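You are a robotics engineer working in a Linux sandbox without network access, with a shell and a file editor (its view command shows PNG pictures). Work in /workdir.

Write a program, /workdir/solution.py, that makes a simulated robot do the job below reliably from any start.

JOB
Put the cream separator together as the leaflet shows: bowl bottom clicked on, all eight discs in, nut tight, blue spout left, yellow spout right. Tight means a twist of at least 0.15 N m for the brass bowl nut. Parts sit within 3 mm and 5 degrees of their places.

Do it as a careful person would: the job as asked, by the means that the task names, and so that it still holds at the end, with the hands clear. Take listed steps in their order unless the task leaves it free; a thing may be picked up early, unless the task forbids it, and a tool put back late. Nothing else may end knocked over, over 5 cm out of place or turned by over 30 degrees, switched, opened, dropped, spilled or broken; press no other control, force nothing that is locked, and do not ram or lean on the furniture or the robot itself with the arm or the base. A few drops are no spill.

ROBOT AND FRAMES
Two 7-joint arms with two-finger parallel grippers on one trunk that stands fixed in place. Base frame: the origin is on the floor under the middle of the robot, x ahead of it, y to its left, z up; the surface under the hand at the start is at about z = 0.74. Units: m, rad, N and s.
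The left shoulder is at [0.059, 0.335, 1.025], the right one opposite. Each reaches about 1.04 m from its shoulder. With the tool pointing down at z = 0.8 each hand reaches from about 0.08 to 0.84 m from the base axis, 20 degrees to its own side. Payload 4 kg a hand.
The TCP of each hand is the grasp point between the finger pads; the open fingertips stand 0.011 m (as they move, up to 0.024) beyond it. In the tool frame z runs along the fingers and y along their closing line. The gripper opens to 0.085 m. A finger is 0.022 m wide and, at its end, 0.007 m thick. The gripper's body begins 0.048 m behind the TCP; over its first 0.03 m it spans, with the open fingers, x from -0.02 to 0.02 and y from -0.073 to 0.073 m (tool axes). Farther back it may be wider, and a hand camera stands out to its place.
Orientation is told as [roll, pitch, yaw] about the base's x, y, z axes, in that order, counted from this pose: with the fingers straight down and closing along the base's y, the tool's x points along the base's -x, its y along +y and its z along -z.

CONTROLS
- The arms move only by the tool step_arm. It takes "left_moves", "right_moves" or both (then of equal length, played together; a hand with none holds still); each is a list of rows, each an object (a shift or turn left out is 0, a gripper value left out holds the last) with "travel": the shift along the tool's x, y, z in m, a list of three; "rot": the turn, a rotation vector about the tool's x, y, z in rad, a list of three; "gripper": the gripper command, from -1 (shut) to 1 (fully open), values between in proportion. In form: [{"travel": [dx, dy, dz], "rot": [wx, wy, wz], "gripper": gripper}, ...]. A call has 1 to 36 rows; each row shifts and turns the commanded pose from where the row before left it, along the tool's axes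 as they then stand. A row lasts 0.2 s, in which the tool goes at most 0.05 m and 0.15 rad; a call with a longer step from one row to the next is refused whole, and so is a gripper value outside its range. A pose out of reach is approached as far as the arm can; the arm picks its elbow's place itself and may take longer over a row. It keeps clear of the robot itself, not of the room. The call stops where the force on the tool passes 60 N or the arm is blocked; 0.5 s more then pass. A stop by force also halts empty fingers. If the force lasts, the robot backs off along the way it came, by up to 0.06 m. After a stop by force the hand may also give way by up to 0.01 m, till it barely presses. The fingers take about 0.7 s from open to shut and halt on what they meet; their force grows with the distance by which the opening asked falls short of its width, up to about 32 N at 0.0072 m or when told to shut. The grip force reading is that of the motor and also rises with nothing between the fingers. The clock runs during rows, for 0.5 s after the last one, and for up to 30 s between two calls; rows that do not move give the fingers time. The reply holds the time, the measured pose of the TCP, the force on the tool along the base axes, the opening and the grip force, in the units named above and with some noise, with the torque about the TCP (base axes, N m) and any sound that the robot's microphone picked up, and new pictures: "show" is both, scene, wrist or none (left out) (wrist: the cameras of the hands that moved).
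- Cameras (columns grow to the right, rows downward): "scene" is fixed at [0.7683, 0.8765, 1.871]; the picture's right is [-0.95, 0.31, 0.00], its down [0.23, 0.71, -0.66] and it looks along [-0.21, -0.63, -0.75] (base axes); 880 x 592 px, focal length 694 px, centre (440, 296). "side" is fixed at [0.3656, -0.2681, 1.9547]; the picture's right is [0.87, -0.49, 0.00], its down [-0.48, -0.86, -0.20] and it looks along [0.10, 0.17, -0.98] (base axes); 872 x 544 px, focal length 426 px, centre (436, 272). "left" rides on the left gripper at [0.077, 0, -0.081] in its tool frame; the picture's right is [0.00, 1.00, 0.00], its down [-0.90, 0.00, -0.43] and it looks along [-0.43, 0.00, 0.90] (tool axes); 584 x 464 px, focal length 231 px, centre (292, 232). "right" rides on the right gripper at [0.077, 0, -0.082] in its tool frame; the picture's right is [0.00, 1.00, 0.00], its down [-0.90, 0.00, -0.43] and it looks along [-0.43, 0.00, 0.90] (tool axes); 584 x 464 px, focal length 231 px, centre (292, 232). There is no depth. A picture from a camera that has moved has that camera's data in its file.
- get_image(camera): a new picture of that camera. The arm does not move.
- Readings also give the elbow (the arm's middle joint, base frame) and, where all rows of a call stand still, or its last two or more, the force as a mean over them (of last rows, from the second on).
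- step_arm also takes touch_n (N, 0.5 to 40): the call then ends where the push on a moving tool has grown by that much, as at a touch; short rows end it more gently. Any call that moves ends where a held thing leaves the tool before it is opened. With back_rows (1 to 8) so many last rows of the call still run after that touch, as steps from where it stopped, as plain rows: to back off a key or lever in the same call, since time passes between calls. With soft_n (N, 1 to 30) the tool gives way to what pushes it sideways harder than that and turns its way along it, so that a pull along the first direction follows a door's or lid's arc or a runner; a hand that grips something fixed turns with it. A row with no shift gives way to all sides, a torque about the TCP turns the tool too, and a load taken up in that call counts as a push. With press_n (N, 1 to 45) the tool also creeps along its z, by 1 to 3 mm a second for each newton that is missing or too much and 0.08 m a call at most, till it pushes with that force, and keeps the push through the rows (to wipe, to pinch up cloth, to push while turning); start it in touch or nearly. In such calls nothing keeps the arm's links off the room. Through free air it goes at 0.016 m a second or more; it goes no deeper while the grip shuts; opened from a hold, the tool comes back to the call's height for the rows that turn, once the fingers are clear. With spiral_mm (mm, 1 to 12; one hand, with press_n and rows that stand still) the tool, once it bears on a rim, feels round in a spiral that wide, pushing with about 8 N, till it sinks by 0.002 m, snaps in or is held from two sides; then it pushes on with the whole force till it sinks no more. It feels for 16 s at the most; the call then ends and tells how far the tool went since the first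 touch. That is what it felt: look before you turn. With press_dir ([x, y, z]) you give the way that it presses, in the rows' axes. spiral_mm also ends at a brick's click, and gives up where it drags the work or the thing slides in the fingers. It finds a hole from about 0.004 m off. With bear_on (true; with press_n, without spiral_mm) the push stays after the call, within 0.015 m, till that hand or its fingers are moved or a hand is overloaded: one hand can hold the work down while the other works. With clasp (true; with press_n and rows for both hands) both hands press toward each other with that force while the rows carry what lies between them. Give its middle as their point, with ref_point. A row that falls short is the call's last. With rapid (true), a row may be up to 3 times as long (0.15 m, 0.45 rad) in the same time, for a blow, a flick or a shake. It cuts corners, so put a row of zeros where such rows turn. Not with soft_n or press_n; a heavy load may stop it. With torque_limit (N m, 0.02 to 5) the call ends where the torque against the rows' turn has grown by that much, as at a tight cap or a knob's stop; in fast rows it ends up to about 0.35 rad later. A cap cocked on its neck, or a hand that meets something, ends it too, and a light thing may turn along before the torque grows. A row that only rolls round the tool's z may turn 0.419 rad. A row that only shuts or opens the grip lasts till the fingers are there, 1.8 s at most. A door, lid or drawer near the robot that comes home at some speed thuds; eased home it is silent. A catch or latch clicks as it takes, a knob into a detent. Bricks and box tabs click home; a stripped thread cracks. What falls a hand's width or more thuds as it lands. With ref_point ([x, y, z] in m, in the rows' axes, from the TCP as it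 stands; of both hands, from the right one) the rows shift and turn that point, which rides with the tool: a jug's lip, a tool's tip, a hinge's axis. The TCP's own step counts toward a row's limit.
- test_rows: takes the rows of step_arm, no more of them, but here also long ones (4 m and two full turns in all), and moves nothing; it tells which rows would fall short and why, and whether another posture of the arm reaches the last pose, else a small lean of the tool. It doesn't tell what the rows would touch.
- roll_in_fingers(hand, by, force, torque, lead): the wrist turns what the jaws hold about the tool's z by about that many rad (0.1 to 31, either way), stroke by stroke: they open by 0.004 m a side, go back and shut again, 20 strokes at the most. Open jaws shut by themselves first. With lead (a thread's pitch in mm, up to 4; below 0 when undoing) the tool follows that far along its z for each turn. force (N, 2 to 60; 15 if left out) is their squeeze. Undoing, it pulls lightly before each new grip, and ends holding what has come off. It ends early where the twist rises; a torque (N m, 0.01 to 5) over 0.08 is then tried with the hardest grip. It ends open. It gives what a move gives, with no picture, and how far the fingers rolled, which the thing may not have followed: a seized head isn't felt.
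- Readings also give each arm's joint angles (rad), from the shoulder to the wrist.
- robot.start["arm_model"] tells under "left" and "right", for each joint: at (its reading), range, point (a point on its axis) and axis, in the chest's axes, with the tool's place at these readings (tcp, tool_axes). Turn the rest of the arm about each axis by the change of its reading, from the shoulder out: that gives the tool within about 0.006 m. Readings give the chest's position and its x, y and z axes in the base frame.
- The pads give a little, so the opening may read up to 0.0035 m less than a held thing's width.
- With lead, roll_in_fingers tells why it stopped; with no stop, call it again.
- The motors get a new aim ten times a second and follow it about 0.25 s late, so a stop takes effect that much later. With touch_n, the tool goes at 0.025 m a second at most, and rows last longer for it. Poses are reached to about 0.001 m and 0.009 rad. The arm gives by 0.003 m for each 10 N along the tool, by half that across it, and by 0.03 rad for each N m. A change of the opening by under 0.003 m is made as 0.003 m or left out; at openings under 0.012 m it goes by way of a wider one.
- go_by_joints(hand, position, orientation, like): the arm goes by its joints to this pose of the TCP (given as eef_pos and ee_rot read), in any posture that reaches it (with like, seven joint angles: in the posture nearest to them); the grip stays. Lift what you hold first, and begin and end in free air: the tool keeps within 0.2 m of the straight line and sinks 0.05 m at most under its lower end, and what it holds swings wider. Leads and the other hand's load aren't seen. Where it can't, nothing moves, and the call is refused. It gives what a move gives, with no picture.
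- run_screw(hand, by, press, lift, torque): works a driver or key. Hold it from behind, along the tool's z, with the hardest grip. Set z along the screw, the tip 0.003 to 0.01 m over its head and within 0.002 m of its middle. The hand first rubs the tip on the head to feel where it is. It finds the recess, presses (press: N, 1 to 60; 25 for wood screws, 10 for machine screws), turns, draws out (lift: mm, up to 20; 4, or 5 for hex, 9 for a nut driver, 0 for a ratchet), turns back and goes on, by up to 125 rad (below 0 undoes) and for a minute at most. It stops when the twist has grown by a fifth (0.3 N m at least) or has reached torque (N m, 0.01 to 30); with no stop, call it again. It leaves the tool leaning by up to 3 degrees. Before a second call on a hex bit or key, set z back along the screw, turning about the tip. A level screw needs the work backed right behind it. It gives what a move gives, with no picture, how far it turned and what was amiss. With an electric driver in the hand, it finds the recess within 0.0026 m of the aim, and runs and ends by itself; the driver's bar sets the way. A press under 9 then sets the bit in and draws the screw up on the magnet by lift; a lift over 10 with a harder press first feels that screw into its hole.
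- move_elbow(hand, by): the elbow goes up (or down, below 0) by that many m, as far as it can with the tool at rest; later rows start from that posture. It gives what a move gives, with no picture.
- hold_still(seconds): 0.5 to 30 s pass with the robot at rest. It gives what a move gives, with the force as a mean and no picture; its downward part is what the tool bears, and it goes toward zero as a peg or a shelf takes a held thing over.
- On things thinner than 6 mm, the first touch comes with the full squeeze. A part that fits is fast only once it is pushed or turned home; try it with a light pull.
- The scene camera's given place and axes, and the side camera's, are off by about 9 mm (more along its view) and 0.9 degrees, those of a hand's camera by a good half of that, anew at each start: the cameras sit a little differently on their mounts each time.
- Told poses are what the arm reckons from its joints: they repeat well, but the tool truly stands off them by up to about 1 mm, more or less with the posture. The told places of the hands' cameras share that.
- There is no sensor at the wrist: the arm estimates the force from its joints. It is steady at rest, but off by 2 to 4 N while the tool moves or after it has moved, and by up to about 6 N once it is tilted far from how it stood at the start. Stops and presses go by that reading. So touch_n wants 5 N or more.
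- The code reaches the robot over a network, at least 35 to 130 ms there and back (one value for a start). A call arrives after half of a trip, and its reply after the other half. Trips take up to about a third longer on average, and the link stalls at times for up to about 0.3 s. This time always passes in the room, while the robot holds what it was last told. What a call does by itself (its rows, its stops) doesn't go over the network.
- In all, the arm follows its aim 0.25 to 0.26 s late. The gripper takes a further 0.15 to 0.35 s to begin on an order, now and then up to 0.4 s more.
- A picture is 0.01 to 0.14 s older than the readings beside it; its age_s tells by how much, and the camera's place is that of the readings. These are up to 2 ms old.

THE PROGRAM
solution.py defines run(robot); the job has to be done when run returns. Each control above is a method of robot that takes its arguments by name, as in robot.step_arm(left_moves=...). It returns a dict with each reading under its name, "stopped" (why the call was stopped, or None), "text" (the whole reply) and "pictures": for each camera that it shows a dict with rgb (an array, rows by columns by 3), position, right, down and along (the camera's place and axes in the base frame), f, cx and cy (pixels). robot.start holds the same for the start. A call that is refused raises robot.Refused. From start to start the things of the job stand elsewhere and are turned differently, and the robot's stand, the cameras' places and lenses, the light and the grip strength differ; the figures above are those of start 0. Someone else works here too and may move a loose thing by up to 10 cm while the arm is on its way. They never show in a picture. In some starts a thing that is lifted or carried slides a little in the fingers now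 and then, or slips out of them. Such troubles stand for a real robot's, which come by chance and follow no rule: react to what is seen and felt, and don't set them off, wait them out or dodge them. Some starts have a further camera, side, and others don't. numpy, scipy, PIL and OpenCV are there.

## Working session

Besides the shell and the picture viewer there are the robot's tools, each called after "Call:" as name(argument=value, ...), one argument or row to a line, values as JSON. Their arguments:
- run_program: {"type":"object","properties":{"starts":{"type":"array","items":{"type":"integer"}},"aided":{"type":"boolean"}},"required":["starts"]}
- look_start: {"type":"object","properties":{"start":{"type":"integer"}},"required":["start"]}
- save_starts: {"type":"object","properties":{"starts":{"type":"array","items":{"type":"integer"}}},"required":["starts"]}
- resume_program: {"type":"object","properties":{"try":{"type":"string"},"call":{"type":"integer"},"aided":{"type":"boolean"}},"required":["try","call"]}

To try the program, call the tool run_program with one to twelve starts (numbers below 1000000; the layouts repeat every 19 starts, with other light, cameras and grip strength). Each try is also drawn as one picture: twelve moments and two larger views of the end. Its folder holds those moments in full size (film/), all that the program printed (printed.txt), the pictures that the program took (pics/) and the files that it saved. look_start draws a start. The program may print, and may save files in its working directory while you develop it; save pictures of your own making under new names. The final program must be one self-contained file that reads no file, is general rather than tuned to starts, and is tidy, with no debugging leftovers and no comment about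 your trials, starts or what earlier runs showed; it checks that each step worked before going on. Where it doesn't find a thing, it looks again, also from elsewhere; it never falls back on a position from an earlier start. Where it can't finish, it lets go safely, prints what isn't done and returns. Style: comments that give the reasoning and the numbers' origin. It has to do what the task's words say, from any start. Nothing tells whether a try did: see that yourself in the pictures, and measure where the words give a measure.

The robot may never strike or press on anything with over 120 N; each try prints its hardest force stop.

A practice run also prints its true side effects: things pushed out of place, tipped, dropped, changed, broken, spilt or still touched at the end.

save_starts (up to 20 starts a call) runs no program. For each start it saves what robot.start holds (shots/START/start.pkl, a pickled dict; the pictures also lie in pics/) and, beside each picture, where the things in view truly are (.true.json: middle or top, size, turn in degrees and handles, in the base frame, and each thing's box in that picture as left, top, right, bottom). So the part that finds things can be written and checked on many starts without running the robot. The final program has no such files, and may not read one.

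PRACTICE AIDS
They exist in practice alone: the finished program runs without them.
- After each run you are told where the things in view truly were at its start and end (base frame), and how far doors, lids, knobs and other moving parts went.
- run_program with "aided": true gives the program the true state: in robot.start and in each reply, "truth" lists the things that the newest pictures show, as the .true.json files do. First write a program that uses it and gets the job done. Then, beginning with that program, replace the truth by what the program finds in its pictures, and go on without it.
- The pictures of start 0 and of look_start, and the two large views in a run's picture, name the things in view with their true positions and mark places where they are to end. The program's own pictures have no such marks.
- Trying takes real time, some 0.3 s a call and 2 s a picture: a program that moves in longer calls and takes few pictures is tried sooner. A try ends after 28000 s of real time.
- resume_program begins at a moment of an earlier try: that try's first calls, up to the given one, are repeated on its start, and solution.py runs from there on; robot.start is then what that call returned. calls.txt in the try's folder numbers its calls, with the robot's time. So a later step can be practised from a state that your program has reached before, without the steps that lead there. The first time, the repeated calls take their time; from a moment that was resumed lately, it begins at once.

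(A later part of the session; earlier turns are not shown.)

```bash
cd /workdir; cat src/5_*.py; sed -n 1,200p src/6_*.py
```

```text
# ---------------------------------------------------------------------------------------------
# Arms
# ---------------------------------------------------------------------------------------------

DOWN = np.diag([1.0, -1.0, -1.0, 1.0])  # the tool with its fingers down and its camera ahead
TOLD_ZERO = np.diag([-1.0, 1.0, -1.0])  # the tool's axes at roll, pitch and yaw 0
UPPER_ARM, FOREARM, WRIST_TO_TCP = 0.4208, 0.3143, 0.3095  # from the robot's arm model


def posture(origin, facing, lean=0.0):
    """A tool pose whose camera stands out toward the bearing "facing"; a lean puts it on top."""
    return frame(origin=origin) @ spin(facing) @ pitch(-lean) @ DOWN


def lean_and_facing(pose):
    lean = swing(-UP, axis(pose))
    return lean, heading(turn(-lean) @ pose)


def raised(pose, height):
    return shift(z=height) @ pose


def rows_between(poses):
    return [{"travel": place(step).tolist(), "rot": rotation_vector(step).tolist()}
            for step in inverse(poses[:-1]) @ poses[1:]]


@lru_cache(None)
def hand_skin(opening):
    """Points over the hand up to the wrist, and what share of a margin each needs: fingertips none."""
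    points = [(x, *(corner + share * side)) for half, section in finger_pieces(opening)
              for corner, side in zip(section, np.roll(section, -1, 0) - section)
              for share in np.arange(0, 1, 1 / np.ceil(norm(side) / (7 * MM)))
              for x in np.linspace(-half, half, 4)]
    body = Turned([(0, 0), (47, 0), (47, 290), (0, 290)], shift(z=-362 * MM))
    knuckles = Block((28, 124 + 0.15 * opening / MM, 34), shift(z=-83 * MM))
    camera = Block((80, 56, 95), shift(72 * MM, 0, -112 * MM))
    palm = lattice(spread(20 * MM, 10 * MM), spread(20 * MM, 10 * MM), [-48 * MM])
    points = np.vstack([points, palm] + [moved(solid.pose, solid.skin(20 * MM)) for solid in (body, knuckles, camera)])
    return points, ramp(points[:, 2], -30 * MM, -72 * MM)


class Hand:
    """One arm with its gripper and camera."""

    def __init__(self, robot, readings, side):
        self.robot, self.readings, self.side = robot, readings, side
        self.sign = 1 if side == "left" else -1
        self.shoulder = np.array([0.06, 0.332 * self.sign, 1.0248])
        self.home = posture((0.33, 0.52 * self.sign, 1.10), 0.0)  # clear of the other arm's work
        self.camera = self.brown = None  # the camera's told place on the tool; its table colour
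        self.mount = np.eye(4)  # how the camera truly sits, from its told place
        self.load = self.grip = self.taken_at = None  # the thing in the fingers, how they have it, from where
        self.heard = ""  # the sounds during this hand's moves
        self.pose = self.measured  # where the tool is aimed

    def reading(self, name):
        return np.array(self.readings[f"{self.side}_{name}"])

    @property
    def measured(self):
        axes = Rotation.from_euler("xyz", self.reading("ee_rot")).as_matrix() @ TOLD_ZERO
        return frame(axes, self.reading("eef_pos"))

    @property
    def opening(self):
        return float(self.reading("opening"))

    @property
    def twisted(self):
        """Whether the shoulder or the wrist has flipped over, as each may when it passes through
        its straight position. The wrist tells that only while the fingers point down."""
        joints = abs(self.reading("joint angles"))
        return joints[0] > 1.9 or joints[2] > 1.6 or (joints[4] > 1.5 and tilt(self.pose @ DOWN) < 35 * DEG)

    def shut_on(self, grip):
        """Whether the opening fits the grip. The pads give, so it may read 3.5 mm less."""
        return max(grip.width - 3.6 * MM, 0.5 * MM) < self.opening < grip.width + 4 * MM

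    def wrist(self, poses):
        """Where the wrist is, from the shoulder."""
        return place(poses) - WRIST_TO_TCP * axis(poses) - self.shoulder

    def bearing(self, pose):
        return np.arctan2(*self.wrist(pose)[1::-1])

    def strain(self, poses):
        """How awkward each pose is for the arm with its elbow up: 0 at ease, infinite past a limit."""
        wrist = self.wrist(poses)
        stretch, outward = norm(wrist)[..., None], unit(wrist)
        along = (UPPER_ARM ** 2 - FOREARM ** 2 + stretch ** 2) / (2 * stretch)
        upward = unit(UP - outward * outward[..., 2:])
        elbow = along * outward + np.sqrt(np.maximum(UPPER_ARM ** 2 - along ** 2, 0)) * upward
        bend = np.arccos(np.clip((unit(wrist - elbow) * axis(poses)).sum(-1), -1, 1))
        facing = np.arctan2(poses[..., 1, 0] + poses[..., 0, 1], poses[..., 0, 0] - poses[..., 1, 1])
        twist = wrap(facing - np.arctan2(wrist[..., 1], wrist[..., 0]))
        # The joints allow a stretch of 0.243 to 0.735 m, a bend of 2.04 and a twist of 3.05 rad.
        shares = np.array([ramp(stretch[..., 0], 0.66, 0.722), ramp(stretch[..., 0], 0.34, 0.255),
                           ramp(bend, 1.7, 2.0), ramp(abs(twist), 0.5, 2.7),
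                           ramp(norm((wrist + self.shoulder)[..., :2]), 0.36, 0.2)])
        return np.where(shares.max(0) < 1, (shares ** 2).sum(0), np.inf)

    def reaches(self, poses):
        """Whether the poses come within the arm's limits and stay there."""
        within = np.isfinite(self.strain(poses))
        return within[within.argmax():].all()

    def path(self, goals, step=0.04, start=None):
        """The poses, a row apart, from the start through the goals; the last joint isn't overwound."""
        poses = [self.pose if start is None else start]
        lean, facing = lean_and_facing(poses[0])
        twist = wrap(facing - self.bearing(poses[0]))
        if start is None and abs(twist) > 2.4:  # only the joint tells which way round it is wound
            wound = -self.sign * self.reading("joint angles")[6]
            twist = wound + wrap(twist - wound)
        facing = self.bearing(poses[0]) + twist
        for goal in goals:
            new_lean, new_facing = lean_and_facing(goal)
            spun = wrap(new_facing - facing)
            if abs(spun) > 0.3:
                spun = self.bearing(goal) + wrap(new_facing - self.bearing(goal)) - facing
            origin, travel = place(poses[-1]), place(goal) - place(poses[-1])
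            count = int(max(norm(travel) / step, (norm(new_lean - lean) + abs(spun)) / 0.14)) + 1
            shares = np.arange(1, count + 1)[:, None] / count
            poses += list(frame(origin=origin + shares * travel) @ turn(lean + shares * (new_lean - lean))
                          @ spin(facing + shares[:, 0] * spun) @ DOWN)
            lean, facing = new_lean, facing + spun
        return np.array(poses)

    def note(self, reply, aim=None):
        """Take in a reply, and give the reason for its stop.

        The arm hunts round its aim by half a millimetre. So the aim is reckoned from the rows,
        and gives way to the reading only as far as the two differ by more than that.
        """
        self.readings.update(reply)
        self.pose = self.measured
        if aim is not None and not reply["stopped"]:
            gap = place(aim) - place(self.pose)
            self.pose = shift(*gap * 0.75 * ramp(norm(gap), 3 * MM, MM)) @ self.pose
        self.heard += "".join(line for line in reply["text"].split("\n") if line.startswith("heard"))
        if self.load is not None:
            self.load.pose = self.pose @ inverse(self.grip.pose)
        return reply["stopped"] or ""

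    def call(self, control, aim=None, **arguments):
        try:
            return self.note(getattr(self.robot, control)(**arguments), aim)
        except self.robot.Refused as refusal:
            raise Trouble(f"{control} was refused: {refusal}") from None

    def step(self, rows, **options):
        aim = self.pose
        for row in rows:
            aim = aim @ motion(np.r_[row.get("travel", (0, 0, 0)), row.get("rot", (0, 0, 0))])
        stop = self.call("step_arm", aim, **{self.side + "_moves": rows}, **options)
        if "left the tool" in stop or (stop and not options):
            raise Trouble(stop)
        return stop

    def glide(self, *goals, step=0.04, **options):
        """Go through the goals; with touch_n, tell whether something was met on the way."""
        for _ in range(2):  # after a push, the arm's give makes the first go end short
            rows, poses = [], self.path(goals, step)
            for row, pose in zip(rows_between(poses), poses[1:]):
                # The arm lags, and without a still row it would cut the corner at a goal.
                rows += [row, {}] if any(np.allclose(pose, goal) for goal in goals) else [row]
            for first in range(0, len(rows), 36):
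                stop = self.step(rows[first:first + 36], **options)
                if "as was asked" in stop:
                    return True
                if stop:
                    raise Trouble(stop)
            if norm(place(self.pose) - place(goals[-1])) < 5 * MM:
                return False
            goals = goals[-1:]
        raise Trouble(f"the {self.side} arm fell short")

    def hit(self, goal):
        """Go to a near goal, and take out what is left of the way."""
        for _ in range(3):
            self.glide(goal, step=0.02)
            error = inverse(goal) @ self.pose
            if norm(place(error)) < 0.3 * MM and norm(rotation_vector(error)) < 0.3 * DEG:
                break

    def can_follow(self, goals):
        poses = self.path(goals)
        poses = poses[np.unique(np.linspace(0, len(poses) - 1, 37).round().astype(int))]
        try:
            return "fall short" not in self.robot.test_rows(**{self.side + "_moves": rows_between(poses)})["text"]
        except self.robot.Refused:
            return False

    def set_jaws(self, opening):
        if abs(opening - self.opening) > 2 * MM or not opening:
            self.step([{"gripper": float(np.clip(opening / 0.0425 - 1, -1, 1))}])

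    def unfold(self):
        """Go home by the joints, into the posture with the elbow up that strain() reckons with."""
        angles = [-0.61, 0.04, 0.0, 1.65, 0.0, 1.46, 0.61]
        try:
            self.call("go_by_joints", hand=self.side, position=place(self.home).tolist(),
                      orientation=[0.0, 0.0, np.pi], like=angles)
        except Trouble:
            self.glide(self.home)

    def look(self):
        return View(self.robot.get_image(camera=self.side)["pictures"][self.side], self)


# ---------------------------------------------------------------------------------------------
# Grips and seats
# ---------------------------------------------------------------------------------------------

@dataclass(eq=False)
class Grip:
    pose: np.ndarray  # of the tool, in the part's frame
    width: float  # of what lies between the pads
    gap: float  # the opening for coming and going
    cost: float = 0.0
    rough: bool = False  # good only for putting the part on the table

    @property
    def slack(self):
        """The opening for letting go in the seat, where there is little room. The gripper gets to
        one under 12 mm only by way of a wider one."""
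        return min(self.gap, max(self.width + 8 * MM, 12.5 * MM))

    def way_out(self, thing):
        """The direction from which the fingers come: above, or the open end of a lying part whose wall they take."""
        if thing.lies and self.width < 4 * MM:
            return -np.sign(self.pose[2, 2]) * axis(thing.pose)
        return UP


def grips(width, gap, height, leans, radius=0, flare=0, depth=0, inset=0, climb=0, cost=0):
    """The grips on one place of a part, best lean first (mm and degrees).

    The pads close across the axis, or on a wall at the radius that may flare outward. They meet the
    part at the height, and their ends reach past that by the depth. Where a leaning pad's lower
    corner would hit something, the pad touches nearer to that corner by the inset, or higher by up
    to the climb.
    """
    found = []
    for (rank, lean), side in product(enumerate(leans), (-1, 1) if radius else (1,)):
        wall = shift(0, side * radius * MM, (height + climb * np.sin(lean * DEG)) * MM) \
            @ turn([-side * flare * DEG, 0, 0])
        for way in (1, -1) if lean else (1,):
            pads = shift(way * inset * (lean > 0) * MM, 0, depth * MM - finger_reach(width * MM))
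            more = 0.3 * rank + (way < 0) * (lean / 45) ** 2  # the camera is best on top
            found.append(Grip(wall @ pitch(-way * lean * DEG) @ DOWN @ pads, width * MM, gap * MM, cost + more))
    return found


def turned_round(choices):
    """The grips all round a part whose turn matters, so that one grip means one turn."""
    return [replace(grip, pose=spin(angle * DEG) @ grip.pose) for grip in choices for angle in range(0, 360, 20)]


GRIPS = {
    BOTTOM: grips(15.6, 30, 58, (0, 25, 50), depth=9) + grips(15.6, 30, 54, (90, 80, 70, 100, 60, 108), depth=9),
    # The ring's seat is so near the tube that an upright finger's linkage would hit the tube.
    RING: grips(5, 12, 1.5, (45, 55, 35), radius=34.5, inset=11),
    # The fingertips stand on a disc's shoulder.
    DISC: grips(25.6, 40, 21, (0, 9, 15), climb=3),
    TOP_DISC: grips(26, 40, 24, (0, 12, 25), climb=5),
    HOOD: grips(34, 48, 80, (0, 12, 25), climb=2),
    NUT: grips(29.4, 43, 1.5, (0, 15, 30), inset=6, climb=5),
    BLUE: turned_round(grips(3, 20, 84, (0, 15, 30), radius=56.5, depth=8)),
    YELLOW: turned_round(grips(3, 20, 25, (0, 15, 30), radius=56.5, depth=8)),
    CHAMBER: grips(3, 20, 32, (0, 15, 30), radius=56.5, depth=8),
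    FLOAT: grips(15.6, 30, 14, (0, 15, 30), inset=6, climb=3),
    TANK: grips(2, 20, 55, (0, 15, 30), radius=68.5, flare=4.5, depth=10),
    PLUG: grips(21.6, 36, 70.5, (0, 15, 30, 45, 60, 85), depth=7),
}
# A part that has fallen over or stands hemmed in is taken across its widest, from any side. One that
# is too wide for that is taken by its foot ring or its rim, with a lean that lets the wrist turn it over.
ANY_LEAN = range(30, 181, 10)
FOOT_GRIPS = grips(2.5, 14, 2.7, (60, 67, 74), radius=53.2, flare=180, depth=5, inset=11)
ROUGH_GRIPS = {kind: [replace(grip, cost=1.0, rough=True) for grip in choices] for kind, choices in {
    DISC: grips(62, 76, 1, ANY_LEAN, depth=8),
    TOP_DISC: grips(62, 76, 1, ANY_LEAN, depth=8),
    HOOD: grips(74, 85, 35, ANY_LEAN, depth=12),
    NUT: grips(29.6, 43, 5, ANY_LEAN, depth=6),
    BLUE: turned_round(grips(3, 20, 80, (45, 60), radius=56.5, depth=8, inset=8)
                       + grips(3, 20, 12, (40, 55), radius=47.5, flare=180, depth=8, inset=8)),
    YELLOW: turned_round(FOOT_GRIPS),
    CHAMBER: FOOT_GRIPS,
    FLOAT: grips(49.6, 63, 6, ANY_LEAN, depth=6),
    TANK: FOOT_GRIPS,
}.items()}

# At the foot of the tube, only a lean keeps the palm off the tube's end.
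SEATED_DISC_GRIP = grips(25.6, 40, 21, (33,), inset=10, climb=3)[0]
# A spout in its seat is turned by its pipe, from outside; the lean keeps the camera off the tank.
PIPE_GRIPS = {kind: Grip(posture(place(kind.solids[0].pose @ shift(z=43 * MM)), np.pi, 60 * DEG), 16.6 * MM, 40 * MM)
              for kind in (BLUE, YELLOW)}


@dataclass
class Step:
    """A step of the leaflet. Heights are those of the part's foot over the table, in mm."""

    kind: Kind
    seat: float  # where it ends
    stop: float  # where the way down in the fingers ends
    press: float  # how much farther the hand is aimed, to make sure
    host: Kind = None  # what it sits on, if it does so loosely
    facing: float = 0.0  # degrees from ahead to the left, for a spout


FIRST_DISC = Step(DISC, 77, 87.5, 0)  # any lower, the tube's end would meet the palm
STEPS = [
    Step(BOTTOM, 67, 68, 2),  # it rests on its catch till it is pressed
    Step(RING, 75, 79.5, 2),  # the outer finger meets the bowl's rim
    FIRST_DISC,
    Step(DISC, 83, 87.5, 0),
    *[Step(DISC, seat, seat, 2) for seat in range(89, 120, 6)],  # they stack 6 mm apart
    Step(TOP_DISC, 125, 125, 2),
    Step(HOOD, 80.5, 80.5, 2),
    Step(NUT, 169, 176.5, 2),  # it rests on the start of the thread
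    # The rest sit loosely on each other, and a hand that still pressed would drag them as it opens.
    Step(BLUE, 60, 60, 0, BASE, facing=90),
    Step(YELLOW, 146, 146, 0, BLUE, facing=-90),
    Step(CHAMBER, 172, 172, 0, YELLOW),
    Step(FLOAT, 184.5, 184.5, 0, CHAMBER),
    Step(TANK, 206, 206, 0, CHAMBER),
    Step(PLUG, 215, 215, 0, TANK),
]


# ---------------------------------------------------------------------------------------------
# Planning
# ---------------------------------------------------------------------------------------------

FAR = 20 * MM  # room beyond this makes no difference
LIFT = 35 * MM  # of the straight way up from a grip
MARGINS = 6 * MM, 1 * MM  # round the hand's body: as a rule, and where there is no other way
EASY = 3.5  # the cost of a leg up to which it is better than going by way of a stop


def room_among(things, points, needs=0.0):
    """The least room that the points have from the things, beyond what each needs."""
    needs = np.broadcast_to(needs, points.shape[:-1]).ravel()
    points, least = points.reshape(-1, 3), FAR
    points, needs = points[points[:, 2] < TABLE + 0.33], needs[points[:, 2] < TABLE + 0.33]
    for thing in things:
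        near = ((points - thing.middle) ** 2).sum(1) < (thing.kind.bound + 1.5 * FAR) ** 2
        if near.any():
            least = min(least, (thing.distance(points[near]) - needs[near]).min())
    return least


class Scene:
    """What is known of the table and the things on it, and the ways between them."""

    def __init__(self, table, things):
        self.table, self.things = table, things
        self.base = next(thing for thing in things if thing.kind is BASE)
        self.refused = []  # (hand, tool pose) where an arm was blocked or fell short
        self.margin = MARGINS[0]

    def but(self, thing):
        return without(self.things, thing)

    def fitted(self):
        return [thing for thing in self.things if thing.fitted]

    def loose(self, kind):
        return [thing for thing in self.things if thing.kind is kind and not thing.fitted]

    def top(self):
        """The height of the separator as far as it is built."""
        return max(thing.skin[:, 2].max() for thing in self.fitted())

    def seat(self, step, height):
        """The part's pose at a height. A loose one has 1.5 mm of play on its host; half of that
        is used to bring it nearer to the base's axis, so that offsets don't add up."""
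        off = sum((self.offset(thing) for thing in self.fitted() if thing.kind is step.host), np.zeros(3))
        off -= unit(off) * min(norm(off), 0.7 * MM)
        return shift(*(place(self.base.pose) + off)[:2], TABLE + height * MM) @ spin(step.facing * DEG)

    def offset(self, thing):
        """The level way from the base's axis to the thing's middle."""
        return (thing.middle - self.base.middle) * (1, 1, 0)

    def off_axis(self, thing):
        return norm(self.offset(thing))

    def lift(self, thing):
        """How far the thing has to go straight up to be free of the separator, or of the table."""
        floor = self.top() + 12 * MM if self.off_axis(thing) < 20 * MM else TABLE + LIFT
        return max(floor - thing.skin[:, 2].min(), 0.0)

    def hand_points(self, opening):
        points, shares = hand_skin(round(opening, 3))
        return points, self.margin * shares

    def room(self, tools, opening, load=None, grip=None):
        """The least room of the hand and its load at the tool poses, from the things and the wall."""
        points, needs = self.hand_points(opening)
        if grip is not None:
            carried = moved(inverse(grip.pose), load.kind.skin[::1 + len(load.kind.skin) // 500])
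            points, needs = np.vstack([points, carried]), np.r_[needs, np.zeros(len(carried))]
        points = moved(tools, points)
        wall = self.table[:, 0].max() + FAR - points[..., 0].max()  # one may stand behind the table
        return min(wall, room_among(self.but(load), points, needs))

    def strain(self, hand, tools):
        """The arm's strain, and more near the poses that it has refused."""
```

```bash
cd /workdir; sed -n 200,420p src/6_*.py
```

```text
        """The arm's strain, and more near the poses that it has refused."""
        strain = hand.strain(tools)
        for other, pose in self.refused:
            if other is hand:
                unlike = norm((tools - pose)[..., :3, :3].reshape(*strain.shape, 9)) \
                    + norm(place(tools) - place(pose)) / 0.25
                strain = strain + 4 * ramp(unlike, 0.9, 0.0)
        return strain

    def route(self, hand, start, goal, opening, load=None, grip=None, least_room=3 * MM):
        """The corners of the lowest way with good room: up, across and down. None if there is none."""
        heights = np.array([0, 20, 45, 75, 110, 150, 200, 260]) * MM

        def climbs(pose):
            """The heights over the pose that the hand gets to, and the room that it has there."""
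            steps = np.arange(0, heights[-1] + MM, 15 * MM)
            free = [self.room(raised(pose, step), opening, load, grip) for step in steps]
            least = min(free[0], 4 * MM) - MM
            within = np.isfinite(hand.strain(raised(pose, heights)))
            return [height for height, fine in zip(heights, within | ~within[0])
                    if fine and min(free[:int(height / (15 * MM)) + 1]) > max(least, 0) or not height]

        ways = [[raised(start, up), raised(goal, over)] for up, over in product(climbs(start), climbs(goal))]
        ways.sort(key=lambda way: 4 * max(pose[2, 3] for pose in way) + sum(pose[2, 3] for pose in way))
        # An arm that is stretched far gains height by drawing in; one near its shoulder goes round it.
        ways += [[first, frame(last[:3, :3], middle), last] for first, last in ways
                 for middle in [hand.shoulder + WRIST_TO_TCP * axis(last)
                                + 0.5 * unit(hand.wrist(first) + hand.wrist(last))]]
        rooms = []
        for way in ways:
            poses = hand.path(way[1:], 0.025, start=way[0])
            if hand.reaches(poses):
                rooms.append((self.room(poses, opening, load, grip), -len(rooms), way))
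                if rooms[-1][0] > 10.5 * MM:
                    break
        if not rooms or max(rooms)[0] < least_room:
            return None
        corners = [start, *max(rooms)[2], goal]
        return [pose for before, pose in zip(corners, corners[1:]) if not np.allclose(before, pose)] or [goal]

    def low_route(self, hand, goal):
        """A route that keeps the load just over the table as far as the separator, and rises there
        over a bare spot: should it slip, it doesn't fall far or bounce off. None if there is none."""
        load, there = hand.load, replace(hand.load, pose=goal @ inverse(hand.grip.pose))
        heights = [thing.skin[:, 2].min() - TABLE for thing in (load, there)]
        if not heights[0] < 2 * LIFT < heights[1] - LIFT or axis(load.pose) @ axis(there.pose) < 0.85:
            return None
        gaps, bearings = lattice(np.array([15, 45, 80]) * MM, np.arange(12) * 30 * DEG).T
        spots = place(self.base.pose @ spin(bearings) @ shift(BASE.radius + load.kind.radius + gaps))
        feet = frame(origin=spots - place(there.pose) + LIFT * UP) @ goal
        feet = feet[[inside(self.table, spot) > 0.12 and hand.strain(foot) < 2 for spot, foot in zip(spots, feet)]]
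        costs = norm(place(feet) - place(hand.pose)) + 3 * norm((place(feet) - place(goal))[:, :2])
        ways = []
        for foot, cost in sorted(zip(feet, costs), key=lambda pair: pair[1]):
            if len(ways) < 4 and self.room(foot, hand.opening, load, hand.grip) > 12 * MM:
                along, up = (self.route(hand, *ends, hand.opening, load, hand.grip, 8 * MM)
                             for ends in ((hand.pose, foot), (foot, goal)))
                if along and up:
                    ways.append((cost + 4 * max(pose[2, 3] - foot[2, 3] for pose in along), along + up))
        return min(ways, key=lambda pair: pair[0])[1] if ways else None

    def viewpoints(self, hand, thing, like, distance):
        """Poses from which the camera has the thing clear of the fingers, nearest to "like" first."""
        sight = np.array([-np.sin(18 * DEG), 0, np.cos(18 * DEG)])  # the fingertips begin at 35 degrees
        facings, leans, extras = lattice(np.arange(12) * 30 * DEG, np.array([-15, 0, 15, 30]) * DEG, [0, 0.06, 0.12]).T
        turned = posture(thing.middle, facings + lean_and_facing(like)[1], leans)
        tools = np.vstack([turned, [frame(like[:3, :3], thing.middle)]])
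        extras = np.r_[extras, 0]
        tools = tools @ frame(origin=-place(hand.camera) - np.outer(distance + extras, sight))
        costs = self.strain(hand, tools) + 10 * extras + norm((tools - like)[:, :3, :3].reshape(-1, 9))
        top = thing.skin[thing.skin[:, 2] >= thing.middle[2]][::5]
        for index in np.argsort(costs)[:np.isfinite(costs).sum()]:
            if self.room(tools[index], hand.opening) > 12 * MM:
                eye = place(tools[index] @ hand.camera)
                hidden = np.any([other.hides(top, eye) for other in self.but(thing) if not thing.fitted], 0)
                if np.mean(hidden) < 0.25:
                    yield tools[index]

    def free_spots(self, thing, count):
        """Roomy places on the table, apart from each other, that both arms may get to."""
        spots = lattice(np.arange(0.3, 0.75, 0.02), np.arange(-0.4, 0.41, 0.02), [TABLE])
        radius = thing.kind.bound if thing.lies else thing.kind.radius
        outlines = [other.footprint() for other in self.but(thing)]
        rooms = np.array([min(inside(self.table, spot), *(-inside(outline, spot) for outline in outlines))
                          for spot in spots]) - radius
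        merits = np.minimum(rooms, 0.05) - 0.08 * norm(spots - (0.45, 0, TABLE)) \
            - 0.05 * ramp(norm(spots - place(self.base.pose)), 0.22, 0.12)  # the separator will grow
        merits[rooms < 10 * MM] = -np.inf
        chosen = []
        while len(chosen) < count and np.isfinite(merits.max()):
            chosen.append(spots[merits.argmax()])
            merits[norm(spots - chosen[-1]) < 0.08] = -np.inf
        return chosen


@dataclass
class Leg:
    """One pick and place: the tool's poses at both ends, and how far it rises over the second."""

    cost: float
    hand: Hand
    grip: Grip
    start: np.ndarray
    end: np.ndarray
    hover: float
    rest: np.ndarray = None  # where the thing comes to rest on the table; none if it ends in the seat


class Planner:
    """Weighs the ways to get one thing into its seat."""

    def __init__(self, scene, thing, step):
        self.scene, self.thing, self.step = scene, thing, step
        self.seat = scene.seat(step, step.stop)
        self.fallen = tilt(thing.pose) > 40 * DEG
        self.known = {}

    def best_turn(self, hand, grip, pose, picking=False):
        """The cost and tool pose of the best turn of the grip about the thing at this pose."""
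        key = hand, grip, pose.tobytes(), picking
            self.known[key] = min(self.turns(hand, grip, pose, picking), key=lambda pair: pair[0])

    def turns(self, hand, grip, pose, picking):
        yield np.inf, None
        there, seated = Thing(self.thing.kind, pose), pose is self.seat
        if seated and there.kind is NUT and tilt(grip.pose @ DOWN) > 10 * DEG:
            return  # the wrist has to turn the nut about its axis
        angles = np.arange(0, 360, 360 if there.kind.span else 15) * DEG
        tools = pose @ spin(angles) @ grip.pose
        strains = self.scene.strain(hand, tools) / 2 \
            + self.scene.strain(hand, raised(tools, self.scene.lift(there))) / 2
        points, needs = self.scene.hand_points(grip.gap)
        best, outward = np.inf, grip.way_out(there) if picking else UP
        for index in np.argsort(strains):
            if strains[index] >= best:
                break
            own = moved(tools[index], points)
            # What is held already may be let go a little over the table.
            if (own[:, 2] - needs).min() < TABLE + (-5 if grip is hand.grip else 0.5) * MM:
                continue
            # The hand comes straight in, past whatever of the thing overhangs the grip.
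            way = own + np.arange(8, 81, 8)[:, None, None] * MM * outward
            if picking and (room_among([there], own, needs) <= 0 or room_among([there], way, needs) < 3 * MM):
                continue
            heights = np.array([4, 20, 50] if seated else [0, 15, 35]) * MM
            room = self.scene.room(frame(origin=np.outer(heights, outward)) @ tools[index],
                                   grip.slack if seated else grip.gap, self.thing)
            if room > 0.7 * MM:
                cost = strains[index] + (1 if seated else 3) * ramp(room, 12 * MM, 0) ** 2
                best = min(best, cost)
                yield cost, tools[index]

    def legs(self, choices, start, goal):
        """The legs from one pose of the thing to another, cheapest first. No start: it is held."""
        found = []
        for hand, grip in choices:
            cost, first = (0.0, hand.pose) if start is None else self.best_turn(hand, grip, start, picking=True)
            if np.isfinite(cost):
                more, last = self.best_turn(hand, grip, goal)
                if np.isfinite(more):
                    hover = self.scene.lift(Thing(self.thing.kind, goal))
                    found.append(Leg(cost + more + grip.cost, hand, grip, first, last, hover))
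        return sorted(found, key=lambda leg: leg.cost)

    def stops(self):
        """Where the thing may wait on the table for another grip: its pose when let go, and at rest."""
        kind, (upright, *others) = self.thing.kind, self.thing.kind.rests()
        pairs = [(upright, upright)]
        if self.fallen:
            pairs += [(rest, rest) for rest in others if Thing(kind, rest).lies]
            # Let go on the edge of its foot, well short of the balance, it tips onto the foot. A wrist
            # that has turned it over has its camera below, and may have to stay a little higher.
            edge = shift(kind.skin[kind.skin[:, 2] < MM, 0].max())
            balance = np.arctan2(edge[0, 3], kind.skin[:, 2].mean())
            angles = np.arange(balance - 14 * DEG, 10 * DEG, -15 * DEG)
            tips = [(angle, 0) for angle in angles] + list(product(angles[:1], (15 * MM, 30 * MM)))
            turns = spin(np.array([120, 180, 240] if kind.span else [0]) * DEG)
            for (angle, height), turned in product(tips, turns):
                pairs.append((raised(upright, height) @ edge @ pitch(angle) @ inverse(edge) @ turned, upright @ turned))
        for spot in self.scene.free_spots(self.thing, 3 if kind.span or self.fallen else 6):
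            for pose, rest in pairs:
                for angle in range(0, 360, 45 if tilt(pose) > DEG else 120 if kind.span else 360):
                    where = shift(*spot[:2]) @ spin(angle * DEG)
                    yield where @ pose, where @ rest

    def options(self, hands, holder=None, to_seat=True):
        """The next legs that lead to the seat, the best first."""
        kind = self.thing.kind
        choices, start = list(product(hands, GRIPS[kind] + ROUGH_GRIPS.get(kind, []))), self.thing.pose
        if holder:
            choices, start = [(holder, holder.grip)], None
        direct = self.legs([choice for choice in choices if to_seat and not choice[1].rough], start, self.seat)
        easy = [leg for leg in direct if leg.cost < EASY]
        yield from easy[:6]
        others = direct[len(easy):][:4]
        onward = [choice for choice in product(hands, GRIPS[kind]) if np.isfinite(self.best_turn(*choice, self.seat)[0])]
        for stop, rest in self.stops():
            for leg in self.legs(choices, start, stop)[:2]:
                seconds = self.legs(onward, rest, self.seat)
                if seconds or holder or tilt(rest) < tilt(self.thing.pose) - 20 * DEG:
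                    fall = (stop - rest)[2] @ np.r_[kind.middle, 1]
                    more = 1 + fall / (12 * MM) + 2 * (tilt(stop) - tilt(rest)) + (seconds[0].cost if seconds else 20)
                    others.append(replace(leg, cost=leg.cost + more, rest=rest))
        yield from sorted(others, key=lambda leg: leg.cost)[:12]


def hemmed_in(scene, steps, hands):
    """Those of the steps whose parts would be hard to get at, once the parts before them are on."""
    future, found = Scene(scene.table, scene.things), []
    for step in steps:
        for thing in scene.loose(step.kind):
            planner = Planner(future, thing, step)
            legs = planner.legs(product(hands, GRIPS[step.kind]), thing.pose, planner.seat)
            if future.off_axis(thing) < 0.17 and not (legs and legs[0].cost < EASY):
                found.append(step)
            future.things = future.but(thing) + [Thing(step.kind, planner.seat, fitted=True)]
    return found
```

```bash
cd /workdir; sed -n 1,345p src/7_*.py
```

```text
# ---------------------------------------------------------------------------------------------
# The job
# ---------------------------------------------------------------------------------------------

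# Where the left hand first looks from (x, y, z, facing and lean in degrees); the right one
# mirrors it. All are higher than the leaflet, the highest thing. The last two face sideways,
# which tells a shifted camera from shifted things.
SURVEY = [(0.40, 0.52, 1.05, 20, 10), (0.36, 0.28, 1.04, 0, 10), (0.55, 0.44, 1.05, 15, 25),
          (0.56, 0.18, 1.05, -15, 25), (0.50, -0.02, 1.05, -30, 20), (0.48, 0.0, 1.04, -130, 5),
          (0.48, 0.02, 1.04, 70, 5)]
NUT_TWIST = 0.4  # N m: well over the 0.15 asked for, and the fingers still hold it
THREAD = 1.5  # mm, the pitch of the nut
OFF_AXIS = 1.9 * MM  # the 3 mm that the job allows, less twice the error of seeing it
OFF_TURN = 3 * DEG  # likewise for a spout's 5 degrees


@dataclass
class Progress:
    """How far the present step has come."""

    aside: bool = False  # whether the part is only to be put out of the way for now
    placed: Thing = None  # let go in its seat, and not yet found good
    failures: int = 0  # since the part was last picked up
    remedies: int = 0  # for a part that didn't sit well
    dead_ends: int = 0  # searches that didn't find the part, and plans that found no way
    bias: tuple = (0, 0, 0)  # of the aim, after the part has hung on a rim

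    @property
    def strict(self):
        """Whether to insist on a clear sight of the part. A dark one before the dark base gives none."""
        return self.failures < 2


class Job:
    def __init__(self, robot):
        self.robot, readings = robot, dict(robot.start)
        self.hands = [Hand(robot, readings, side) for side in ("left", "right")]
        self.scene = None
        self.missing = []  # things that aren't where they were believed to be
        self.sought = False  # whether all of these have been looked for
        self.to_do, self.now = list(STEPS), Progress()
        self.tight = False  # the nut
        self.doubts = []  # parts that are in, but don't seem to sit well

    # ----- Getting about -----

    def park(self, hand):
        if hand.twisted:  # on the way there the tool turns with the arm, which spares the last joint
            turned = lean_and_facing(hand.pose)[1] + hand.bearing(hand.home) - hand.bearing(hand.pose)
            self.travel(hand, posture(place(hand.home), turned))
            hand.unfold()
        elif norm(place(hand.pose) - place(hand.home)) > 20 * MM:
            self.travel(hand, hand.home)

    def make_way(self, hand):
        """Send the other hand home, and unfold this one if it has to be and can."""
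        self.park(*without(self.hands, hand))
        if hand.twisted and hand.load is None:
            self.park(hand)

    def can_follow(self, hand, goals):
        self.make_way(hand)  # the robot counts the other arm as in the way
        return hand.can_follow(goals)

    def go(self, hand, goal):
        """Take the hand to a pose by a way that is clear."""
        self.make_way(hand)
        self.travel(hand, goal)

    def travel(self, hand, goal):
        way = hand.load and self.scene.low_route(hand, goal)
        if not (way and hand.can_follow(way)):
            way = self.scene.route(hand, hand.pose, goal, hand.opening, hand.load, hand.grip)
        try:
            if way is None:
                raise Trouble(f"no clear way for the {hand.side} hand")
            hand.glide(*way, step=0.03 if hand.load else 0.045)
        except Trouble as trouble:
            if "left the tool" not in str(trouble):
                self.scene.refused.append((hand, goal))
            raise

    def look_at(self, hand, thing, like, distance=0.14):
        """A view of the thing from a pose like the given one; None if the arm gets to none."""
        self.make_way(hand)
        for tool in islice(self.scene.viewpoints(hand, thing, like, distance + 1.2 * thing.kind.bound), 6):
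            way = self.scene.route(hand, hand.pose, tool, hand.opening)
            if way and hand.can_follow(way):
                self.travel(hand, tool)
                return hand.look()
        return None

    def look_round(self, hand, thing, like):
        """Views of the thing, more of them each time: the first like that pose, then from the sides."""
        views, sides = [], posture(thing.middle + 0.1 * UP, lean_and_facing(like)[1] + np.array([80, -80]) * DEG)
        for pose in (like, *sides[np.argsort(hand.strain(sides))]):
            view = self.look_at(hand, thing, pose)
            if view:
                views.append(view)
                yield views
        if not views:
            self.scene.refused.append((hand, like))
            raise Trouble(f"the {hand.side} hand can't get a view of the {thing.kind.name}")

    # ----- Finding things -----

    def survey(self):
        """Take pictures of the whole table."""
        for hand in self.hands:
            hand.unfold()
        views = []
        for hand in self.hands:
            for x, y, z, facing, lean in SURVEY:
                hand.glide(posture((x, hand.sign * y, z), hand.sign * facing * DEG, lean * DEG))
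                views.append(hand.look())
            hand.glide(raised(hand.pose, 0.04), hand.home)
        return views

    def take_stock(self, views):
        """Find the table, the things on it, and how the hand cameras truly sit."""
        table = Colours(views).table()
        for hand in self.hands:
            own = [view for view in views if view.hand is hand]
            own.sort(key=lambda view: -view.paints[view.free, PAINTS["green"]].sum(dtype=float))
            base = next((found for view in own for found in find([BASE], [view], [], table)), None)
            if base is None:
                raise Trouble(f"the {hand.side} camera doesn't show the base")
            adjust([base], own, [0.02, 0.02, 0, 0, 0, 0], reaches=(28, 10, 4, 2), hand=hand)
            for view in own:
                view.mask_fingers()
        table = Colours(views).table()
        wanted = [BASE, LEAFLET, STAND, REST] + [step.kind for step in STEPS]
        things = find(wanted, views, [], table)
        for hand in self.hands:
            marks = [replace(thing) for thing in things if not thing.lies and thing.kind not in (RING, LEAFLET)]
            adjust(marks, [view for view in views if view.hand is hand], [3 * MM, 3 * MM, 0, 0, 0, 0],
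                   marks, (4, 2, 1.5, 1.5), hand=hand)
        things += find(wanted, views, things, table)  # the truer mounts may bring out more
        if BASE in wanted:
            raise Trouble("the base isn't to be seen")
        self.scene = Scene(table, things)
        for thing in things:
            thing.fitted = thing.kind is BASE
            settle(thing, best_views(thing, views, 8), things)
        self.missing = [Thing(kind, self.scene.seat(STEPS[0], 0)) for kind in wanted if kind in GRIPS]

    def search(self):
        """Look for what is missing: first where it was, then all over the table."""
        middle, views, self.sought = self.scene.table.mean(0), [], True
        spots = [np.r_[middle + (corner - middle) * share, TABLE]
                 for corner in self.scene.table for share in (0.25, 0.6)]
        last = place(self.missing[-1].pose) * (1, 1, 0) + TABLE * UP
        for number, spot in enumerate([last, last] + sorted(spots, key=lambda spot: norm(spot - last))):
            hand = min(self.hands, key=lambda hand: norm(spot - hand.shoulder))
            aside = (-1) ** number * (70 - 45 * self.now.dead_ends) * DEG  # each search sees it anew
            facing = np.arctan2(*(spot - hand.shoulder)[1::-1]) + aside
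            view = self.look_at(hand, Thing(NUT, frame(origin=spot)), posture(spot, facing, 15 * DEG), 0.3)
            views += [view] if view else []
            if view and len(views) > 1:
                wanted = [thing.kind for thing in self.missing]
                for thing in find(wanted, views, self.scene.things, self.scene.table, fallen=True):
                    thing.strayed = True
                    settle(thing, best_views(thing, views), self.scene.things)
                    self.scene.things.append(thing)
                    self.missing.remove(next(other for other in self.missing if other.kind is thing.kind))
            if not self.missing:
                return

    def lose(self, thing):
        self.scene.things.remove(thing)
        self.missing.append(thing)
        self.sought = False

    def gone(self, thing, view):
        """Whether the view shows that the thing is no longer where it was."""
        others = self.scene.but(thing)
        points = view.lines(thing, others)[0]
        if len(points) < 3 * FEW or fits(thing, [view], others, slides(thing, 4 * MM, MM)).max() > 0.3:
            return False
        # The black plug may show no edges, as in front of the dark base.
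        return thing.kind is not PLUG or view.read(view.paints, view.project(points)[0])[:, PAINTS["table"]].mean() > 128

    def inspect(self, hand, thing, like):
        """Look at the thing from near by and correct its pose; its neighbours must be in place too."""
        views, others, believed = [], self.scene.but(thing), thing.pose
        for views in self.look_round(hand, thing, like):
            thing.pose = believed
            fit = locate(thing, views, others)
            # One view doesn't tell the height and the tilt.
            level = not (thing.propped or thing.strayed or thing.kind is RING)
            if fit > SURE and (len(views) > 1 or fit > PLAIN and level):
                break
        if fit < (SURE if self.now.strict else FAINT):
            self.lose(thing)
        for other in others:
            if other.kind in GRIPS and not other.fitted and norm(other.middle - thing.middle) < 0.2 \
                    and views[0].read(views[0].free, views[0].project(other.skin)[0]).all() \
                    and self.gone(other, views[0]):
                self.lose(other)
        if self.missing and not self.sought:
            raise Trouble("not where it was: " + ", ".join(thing.kind.name for thing in self.missing))

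    def seen_in_fingers(self, hand, view):
        """Correct the grip by the picture: a part may slide along the pads and turn between them."""
        seen = replace(hand.load, pose=view.tool @ inverse(hand.grip.pose))
        pads = view.tool @ shift(z=finger_reach(hand.opening) - 5 * MM)
        slips = [spread(12 * MM, 3 * MM), [0], np.arange(-9, 31, 3) * MM,
                 spread(6 * DEG, 3 * DEG), spread(24 * DEG, 3 * DEG), [0]]
        freedom, believed = [MM, MM, 0.8 * MM, 2 * DEG, 3 * DEG, DEG], seen.skin
        fit = refit(seen, [view], self.scene.but(hand.load), pads, slips, freedom)
        # The fingers hide much of a small part; a faint fit will do where it bears out the belief.
        if fit < (FAINT if norm(seen.skin - believed).max() < 2.5 * MM else SURE):
            return False
        hand.load.pose, hand.grip = seen.pose, replace(hand.grip, pose=inverse(seen.pose) @ view.tool)
        return True

    def find_separator(self, views, kinds):
        """Correct the separator's place as this arm, standing so, sees its parts of these kinds."""
        parts = [thing for thing in self.scene.fitted() if thing.kind in kinds]
        whole, others = as_one(parts), without(self.scene.things, *parts)
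        # A flat or partial view tells less than is known.
        views = [view for view in views if unit(view.eye - whole.middle)[2] > 0.7
                 and view.read(view.free, view.project(whole.skin)[0]).mean() > 0.3]
        seen = replace(whole)
        adjust([seen], views, [1.5 * MM, 1.5 * MM, 0, 0, 0, 0], others, (4, 2, 1.5, 1.5))
        if match(seen, views, others) > 0.3:
            change = seen.pose @ inverse(whole.pose)
            for thing in self.scene.fitted():
                thing.pose = change @ thing.pose

    # ----- Picking and placing -----

    def choose(self, thing, step, holder=None, to_seat=True):
        """The best leg whose way is clear and within the arm's reach; none if there is none."""
        for margin in MARGINS:
            self.scene.margin = margin
            for leg in Planner(self.scene, thing, step).options(self.hands, holder, to_seat and not self.now.aside):
                hand, grip = leg.hand, replace(leg.grip, pose=inverse(thing.pose) @ leg.start)
                lifted = raised(leg.start, self.scene.lift(thing))
                way = self.scene.route(hand, lifted, raised(leg.end, leg.hover), grip.width, thing, grip)
                lead = [] if holder else [raised(leg.start, 3 * LIFT), leg.start, lifted]
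                if way and self.can_follow(hand, lead + way + [leg.end]):
                    return leg
        self.scene.margin = MARGINS[0]
        return None

    def take(self, step):
        """Pick up a part for the step and give the hand that has it; none if it has to be planned anew."""
        for thing in sorted(self.scene.loose(step.kind), key=self.scene.off_axis):
            leg = self.choose(thing, step)
            if leg:
                break
        else:
            self.lose(thing)  # it may lie otherwise than believed
            self.now.dead_ends += 1
            raise Trouble(f"no way is found to pick up the {step.kind.name}")
        hand, grip, planned = leg.hand, leg.grip, thing.pose
        self.inspect(hand, thing, leg.start)
        if norm(thing.skin - moved(planned, thing.kind.skin)).max() > 4 * MM:
            return None
        tool = thing.pose @ inverse(planned) @ leg.start
        before, close = frame(origin=np.outer([LIFT, 4 * MM], grip.way_out(thing))) @ tool
        hand.set_jaws(grip.gap)
        self.go(hand, before)
        hand.hit(before)
        if self.gone(thing, hand.look()):
            self.lose(thing)
            raise Trouble(f"the {thing.kind.name} has been moved")
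        if hand.glide(close, step=0.01, touch_n=15):
            hand.glide(before, step=0.012)
            raise Trouble(f"the fingers met something on the way to the {thing.kind.name}")
        if thing.kind is DISC and grip.width < 30 * MM:
            # Its neck is only 5 mm high, and fingers that have less than all of it ride over it.
            # So they close in first, and then bear lightly on the shoulder as they shut.
            hand.hit(raised(tool, 3 * MM))
            hand.set_jaws(grip.width + 3.5 * MM)
            hand.glide(raised(tool, -1.3 * MM), step=2 * MM)
        else:
            hand.hit(tool)
        hand.set_jaws(0)
        if not hand.shut_on(grip):
            opening = hand.opening
            hand.set_jaws(grip.gap)
            hand.glide(before, step=0.012)
            raise Trouble(f"the fingers shut to {opening / MM:.0f} mm, which isn't the {thing.kind.name}")
        hand.load, hand.grip, hand.taken_at = thing, replace(grip, pose=inverse(thing.pose) @ tool), tool
        thing.propped = thing.strayed = False
        hand.glide(raised(tool, self.scene.lift(thing)), step=0.012)
        if not self.seen_in_fingers(hand, hand.look()) and self.now.strict:
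            self.put_back(hand)
            self.lose(thing)
            raise Trouble(f"the {thing.kind.name} isn't seen in the fingers")
        return hand

    def let_go(self, hand, opening):
        hand.load = hand.grip = None
        hand.set_jaws(opening)

    def put_back(self, hand):
        """Put whatever the fingers hold where they took it."""
        over = raised(hand.taken_at, self.scene.lift(Thing(hand.load.kind, hand.taken_at @ inverse(hand.grip.pose))))
        if norm(place(over) - place(hand.pose)) > 20 * MM:
            self.go(hand, over)
        self.lower(hand, hand.taken_at)
        self.let_go(hand, hand.grip.gap)
        hand.glide(raised(hand.pose, LIFT), step=0.012)

    def lower(self, hand, tool):
        """Go down to the tool pose; tell whether something was met first."""
        # 2 mm a row keeps the push under 10 N more, though a stop comes a quarter second late.
        for goal, row in ((raised(tool, 10 * MM), 4 * MM), (tool, 2 * MM)):
            if hand.pose[2, 3] > goal[2, 3] and hand.glide(goal, step=row, touch_n=7):
                return True
        return False

    def set_down(self, hand, leg):
        """Put the load on the table where the leg ends."""
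        load, goal = hand.load, leg.end @ inverse(hand.grip.pose)
        self.go(hand, raised(leg.end, LIFT))
        self.seen_in_fingers(hand, hand.look())
        tool = goal @ hand.grip.pose
        hand.hit(raised(tool, LIFT / 2))
        self.lower(hand, raised(tool, -2 * MM))
        hand.glide(raised(hand.pose, 1.5 * MM))  # fingers that press would drag it as they open
        load.pose = leg.rest
        self.let_go(hand, hand.grip.gap)
        back = raised(hand.pose @ shift(z=-1.5 * LIFT), 5 * MM)  # from under a part that falls upright
        hand.glide(back, raised(back, LIFT), step=0.008)

    def aim(self, hand, step, axes, height):
        """See the load and its host in one picture, and bring the load so high over its seat.
        Give the tool's pose for the end of the way down."""
        view = hand.look()
        if not self.seen_in_fingers(hand, view):
            raise Trouble(f"the {step.kind.name} isn't seen in the fingers")
        self.find_separator([view], [BASE, *GRIPS] if step.host in (None, BASE) else [step.host])
        tool = frame(axes, place(self.scene.seat(step, step.stop)) + self.now.bias) @ hand.grip.pose
        if norm(rotation_vector(inverse(view.tool) @ tool)) > 6 * DEG:
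            raise Trouble(f"the {step.kind.name} has turned in the fingers")
        hand.hit(raised(tool, height))
        return tool

    def sink(self, hand, step, tool):
        """Lower the load to the tool pose. Where it bears on a rim, feel round till it goes in."""
        high = np.inf
```

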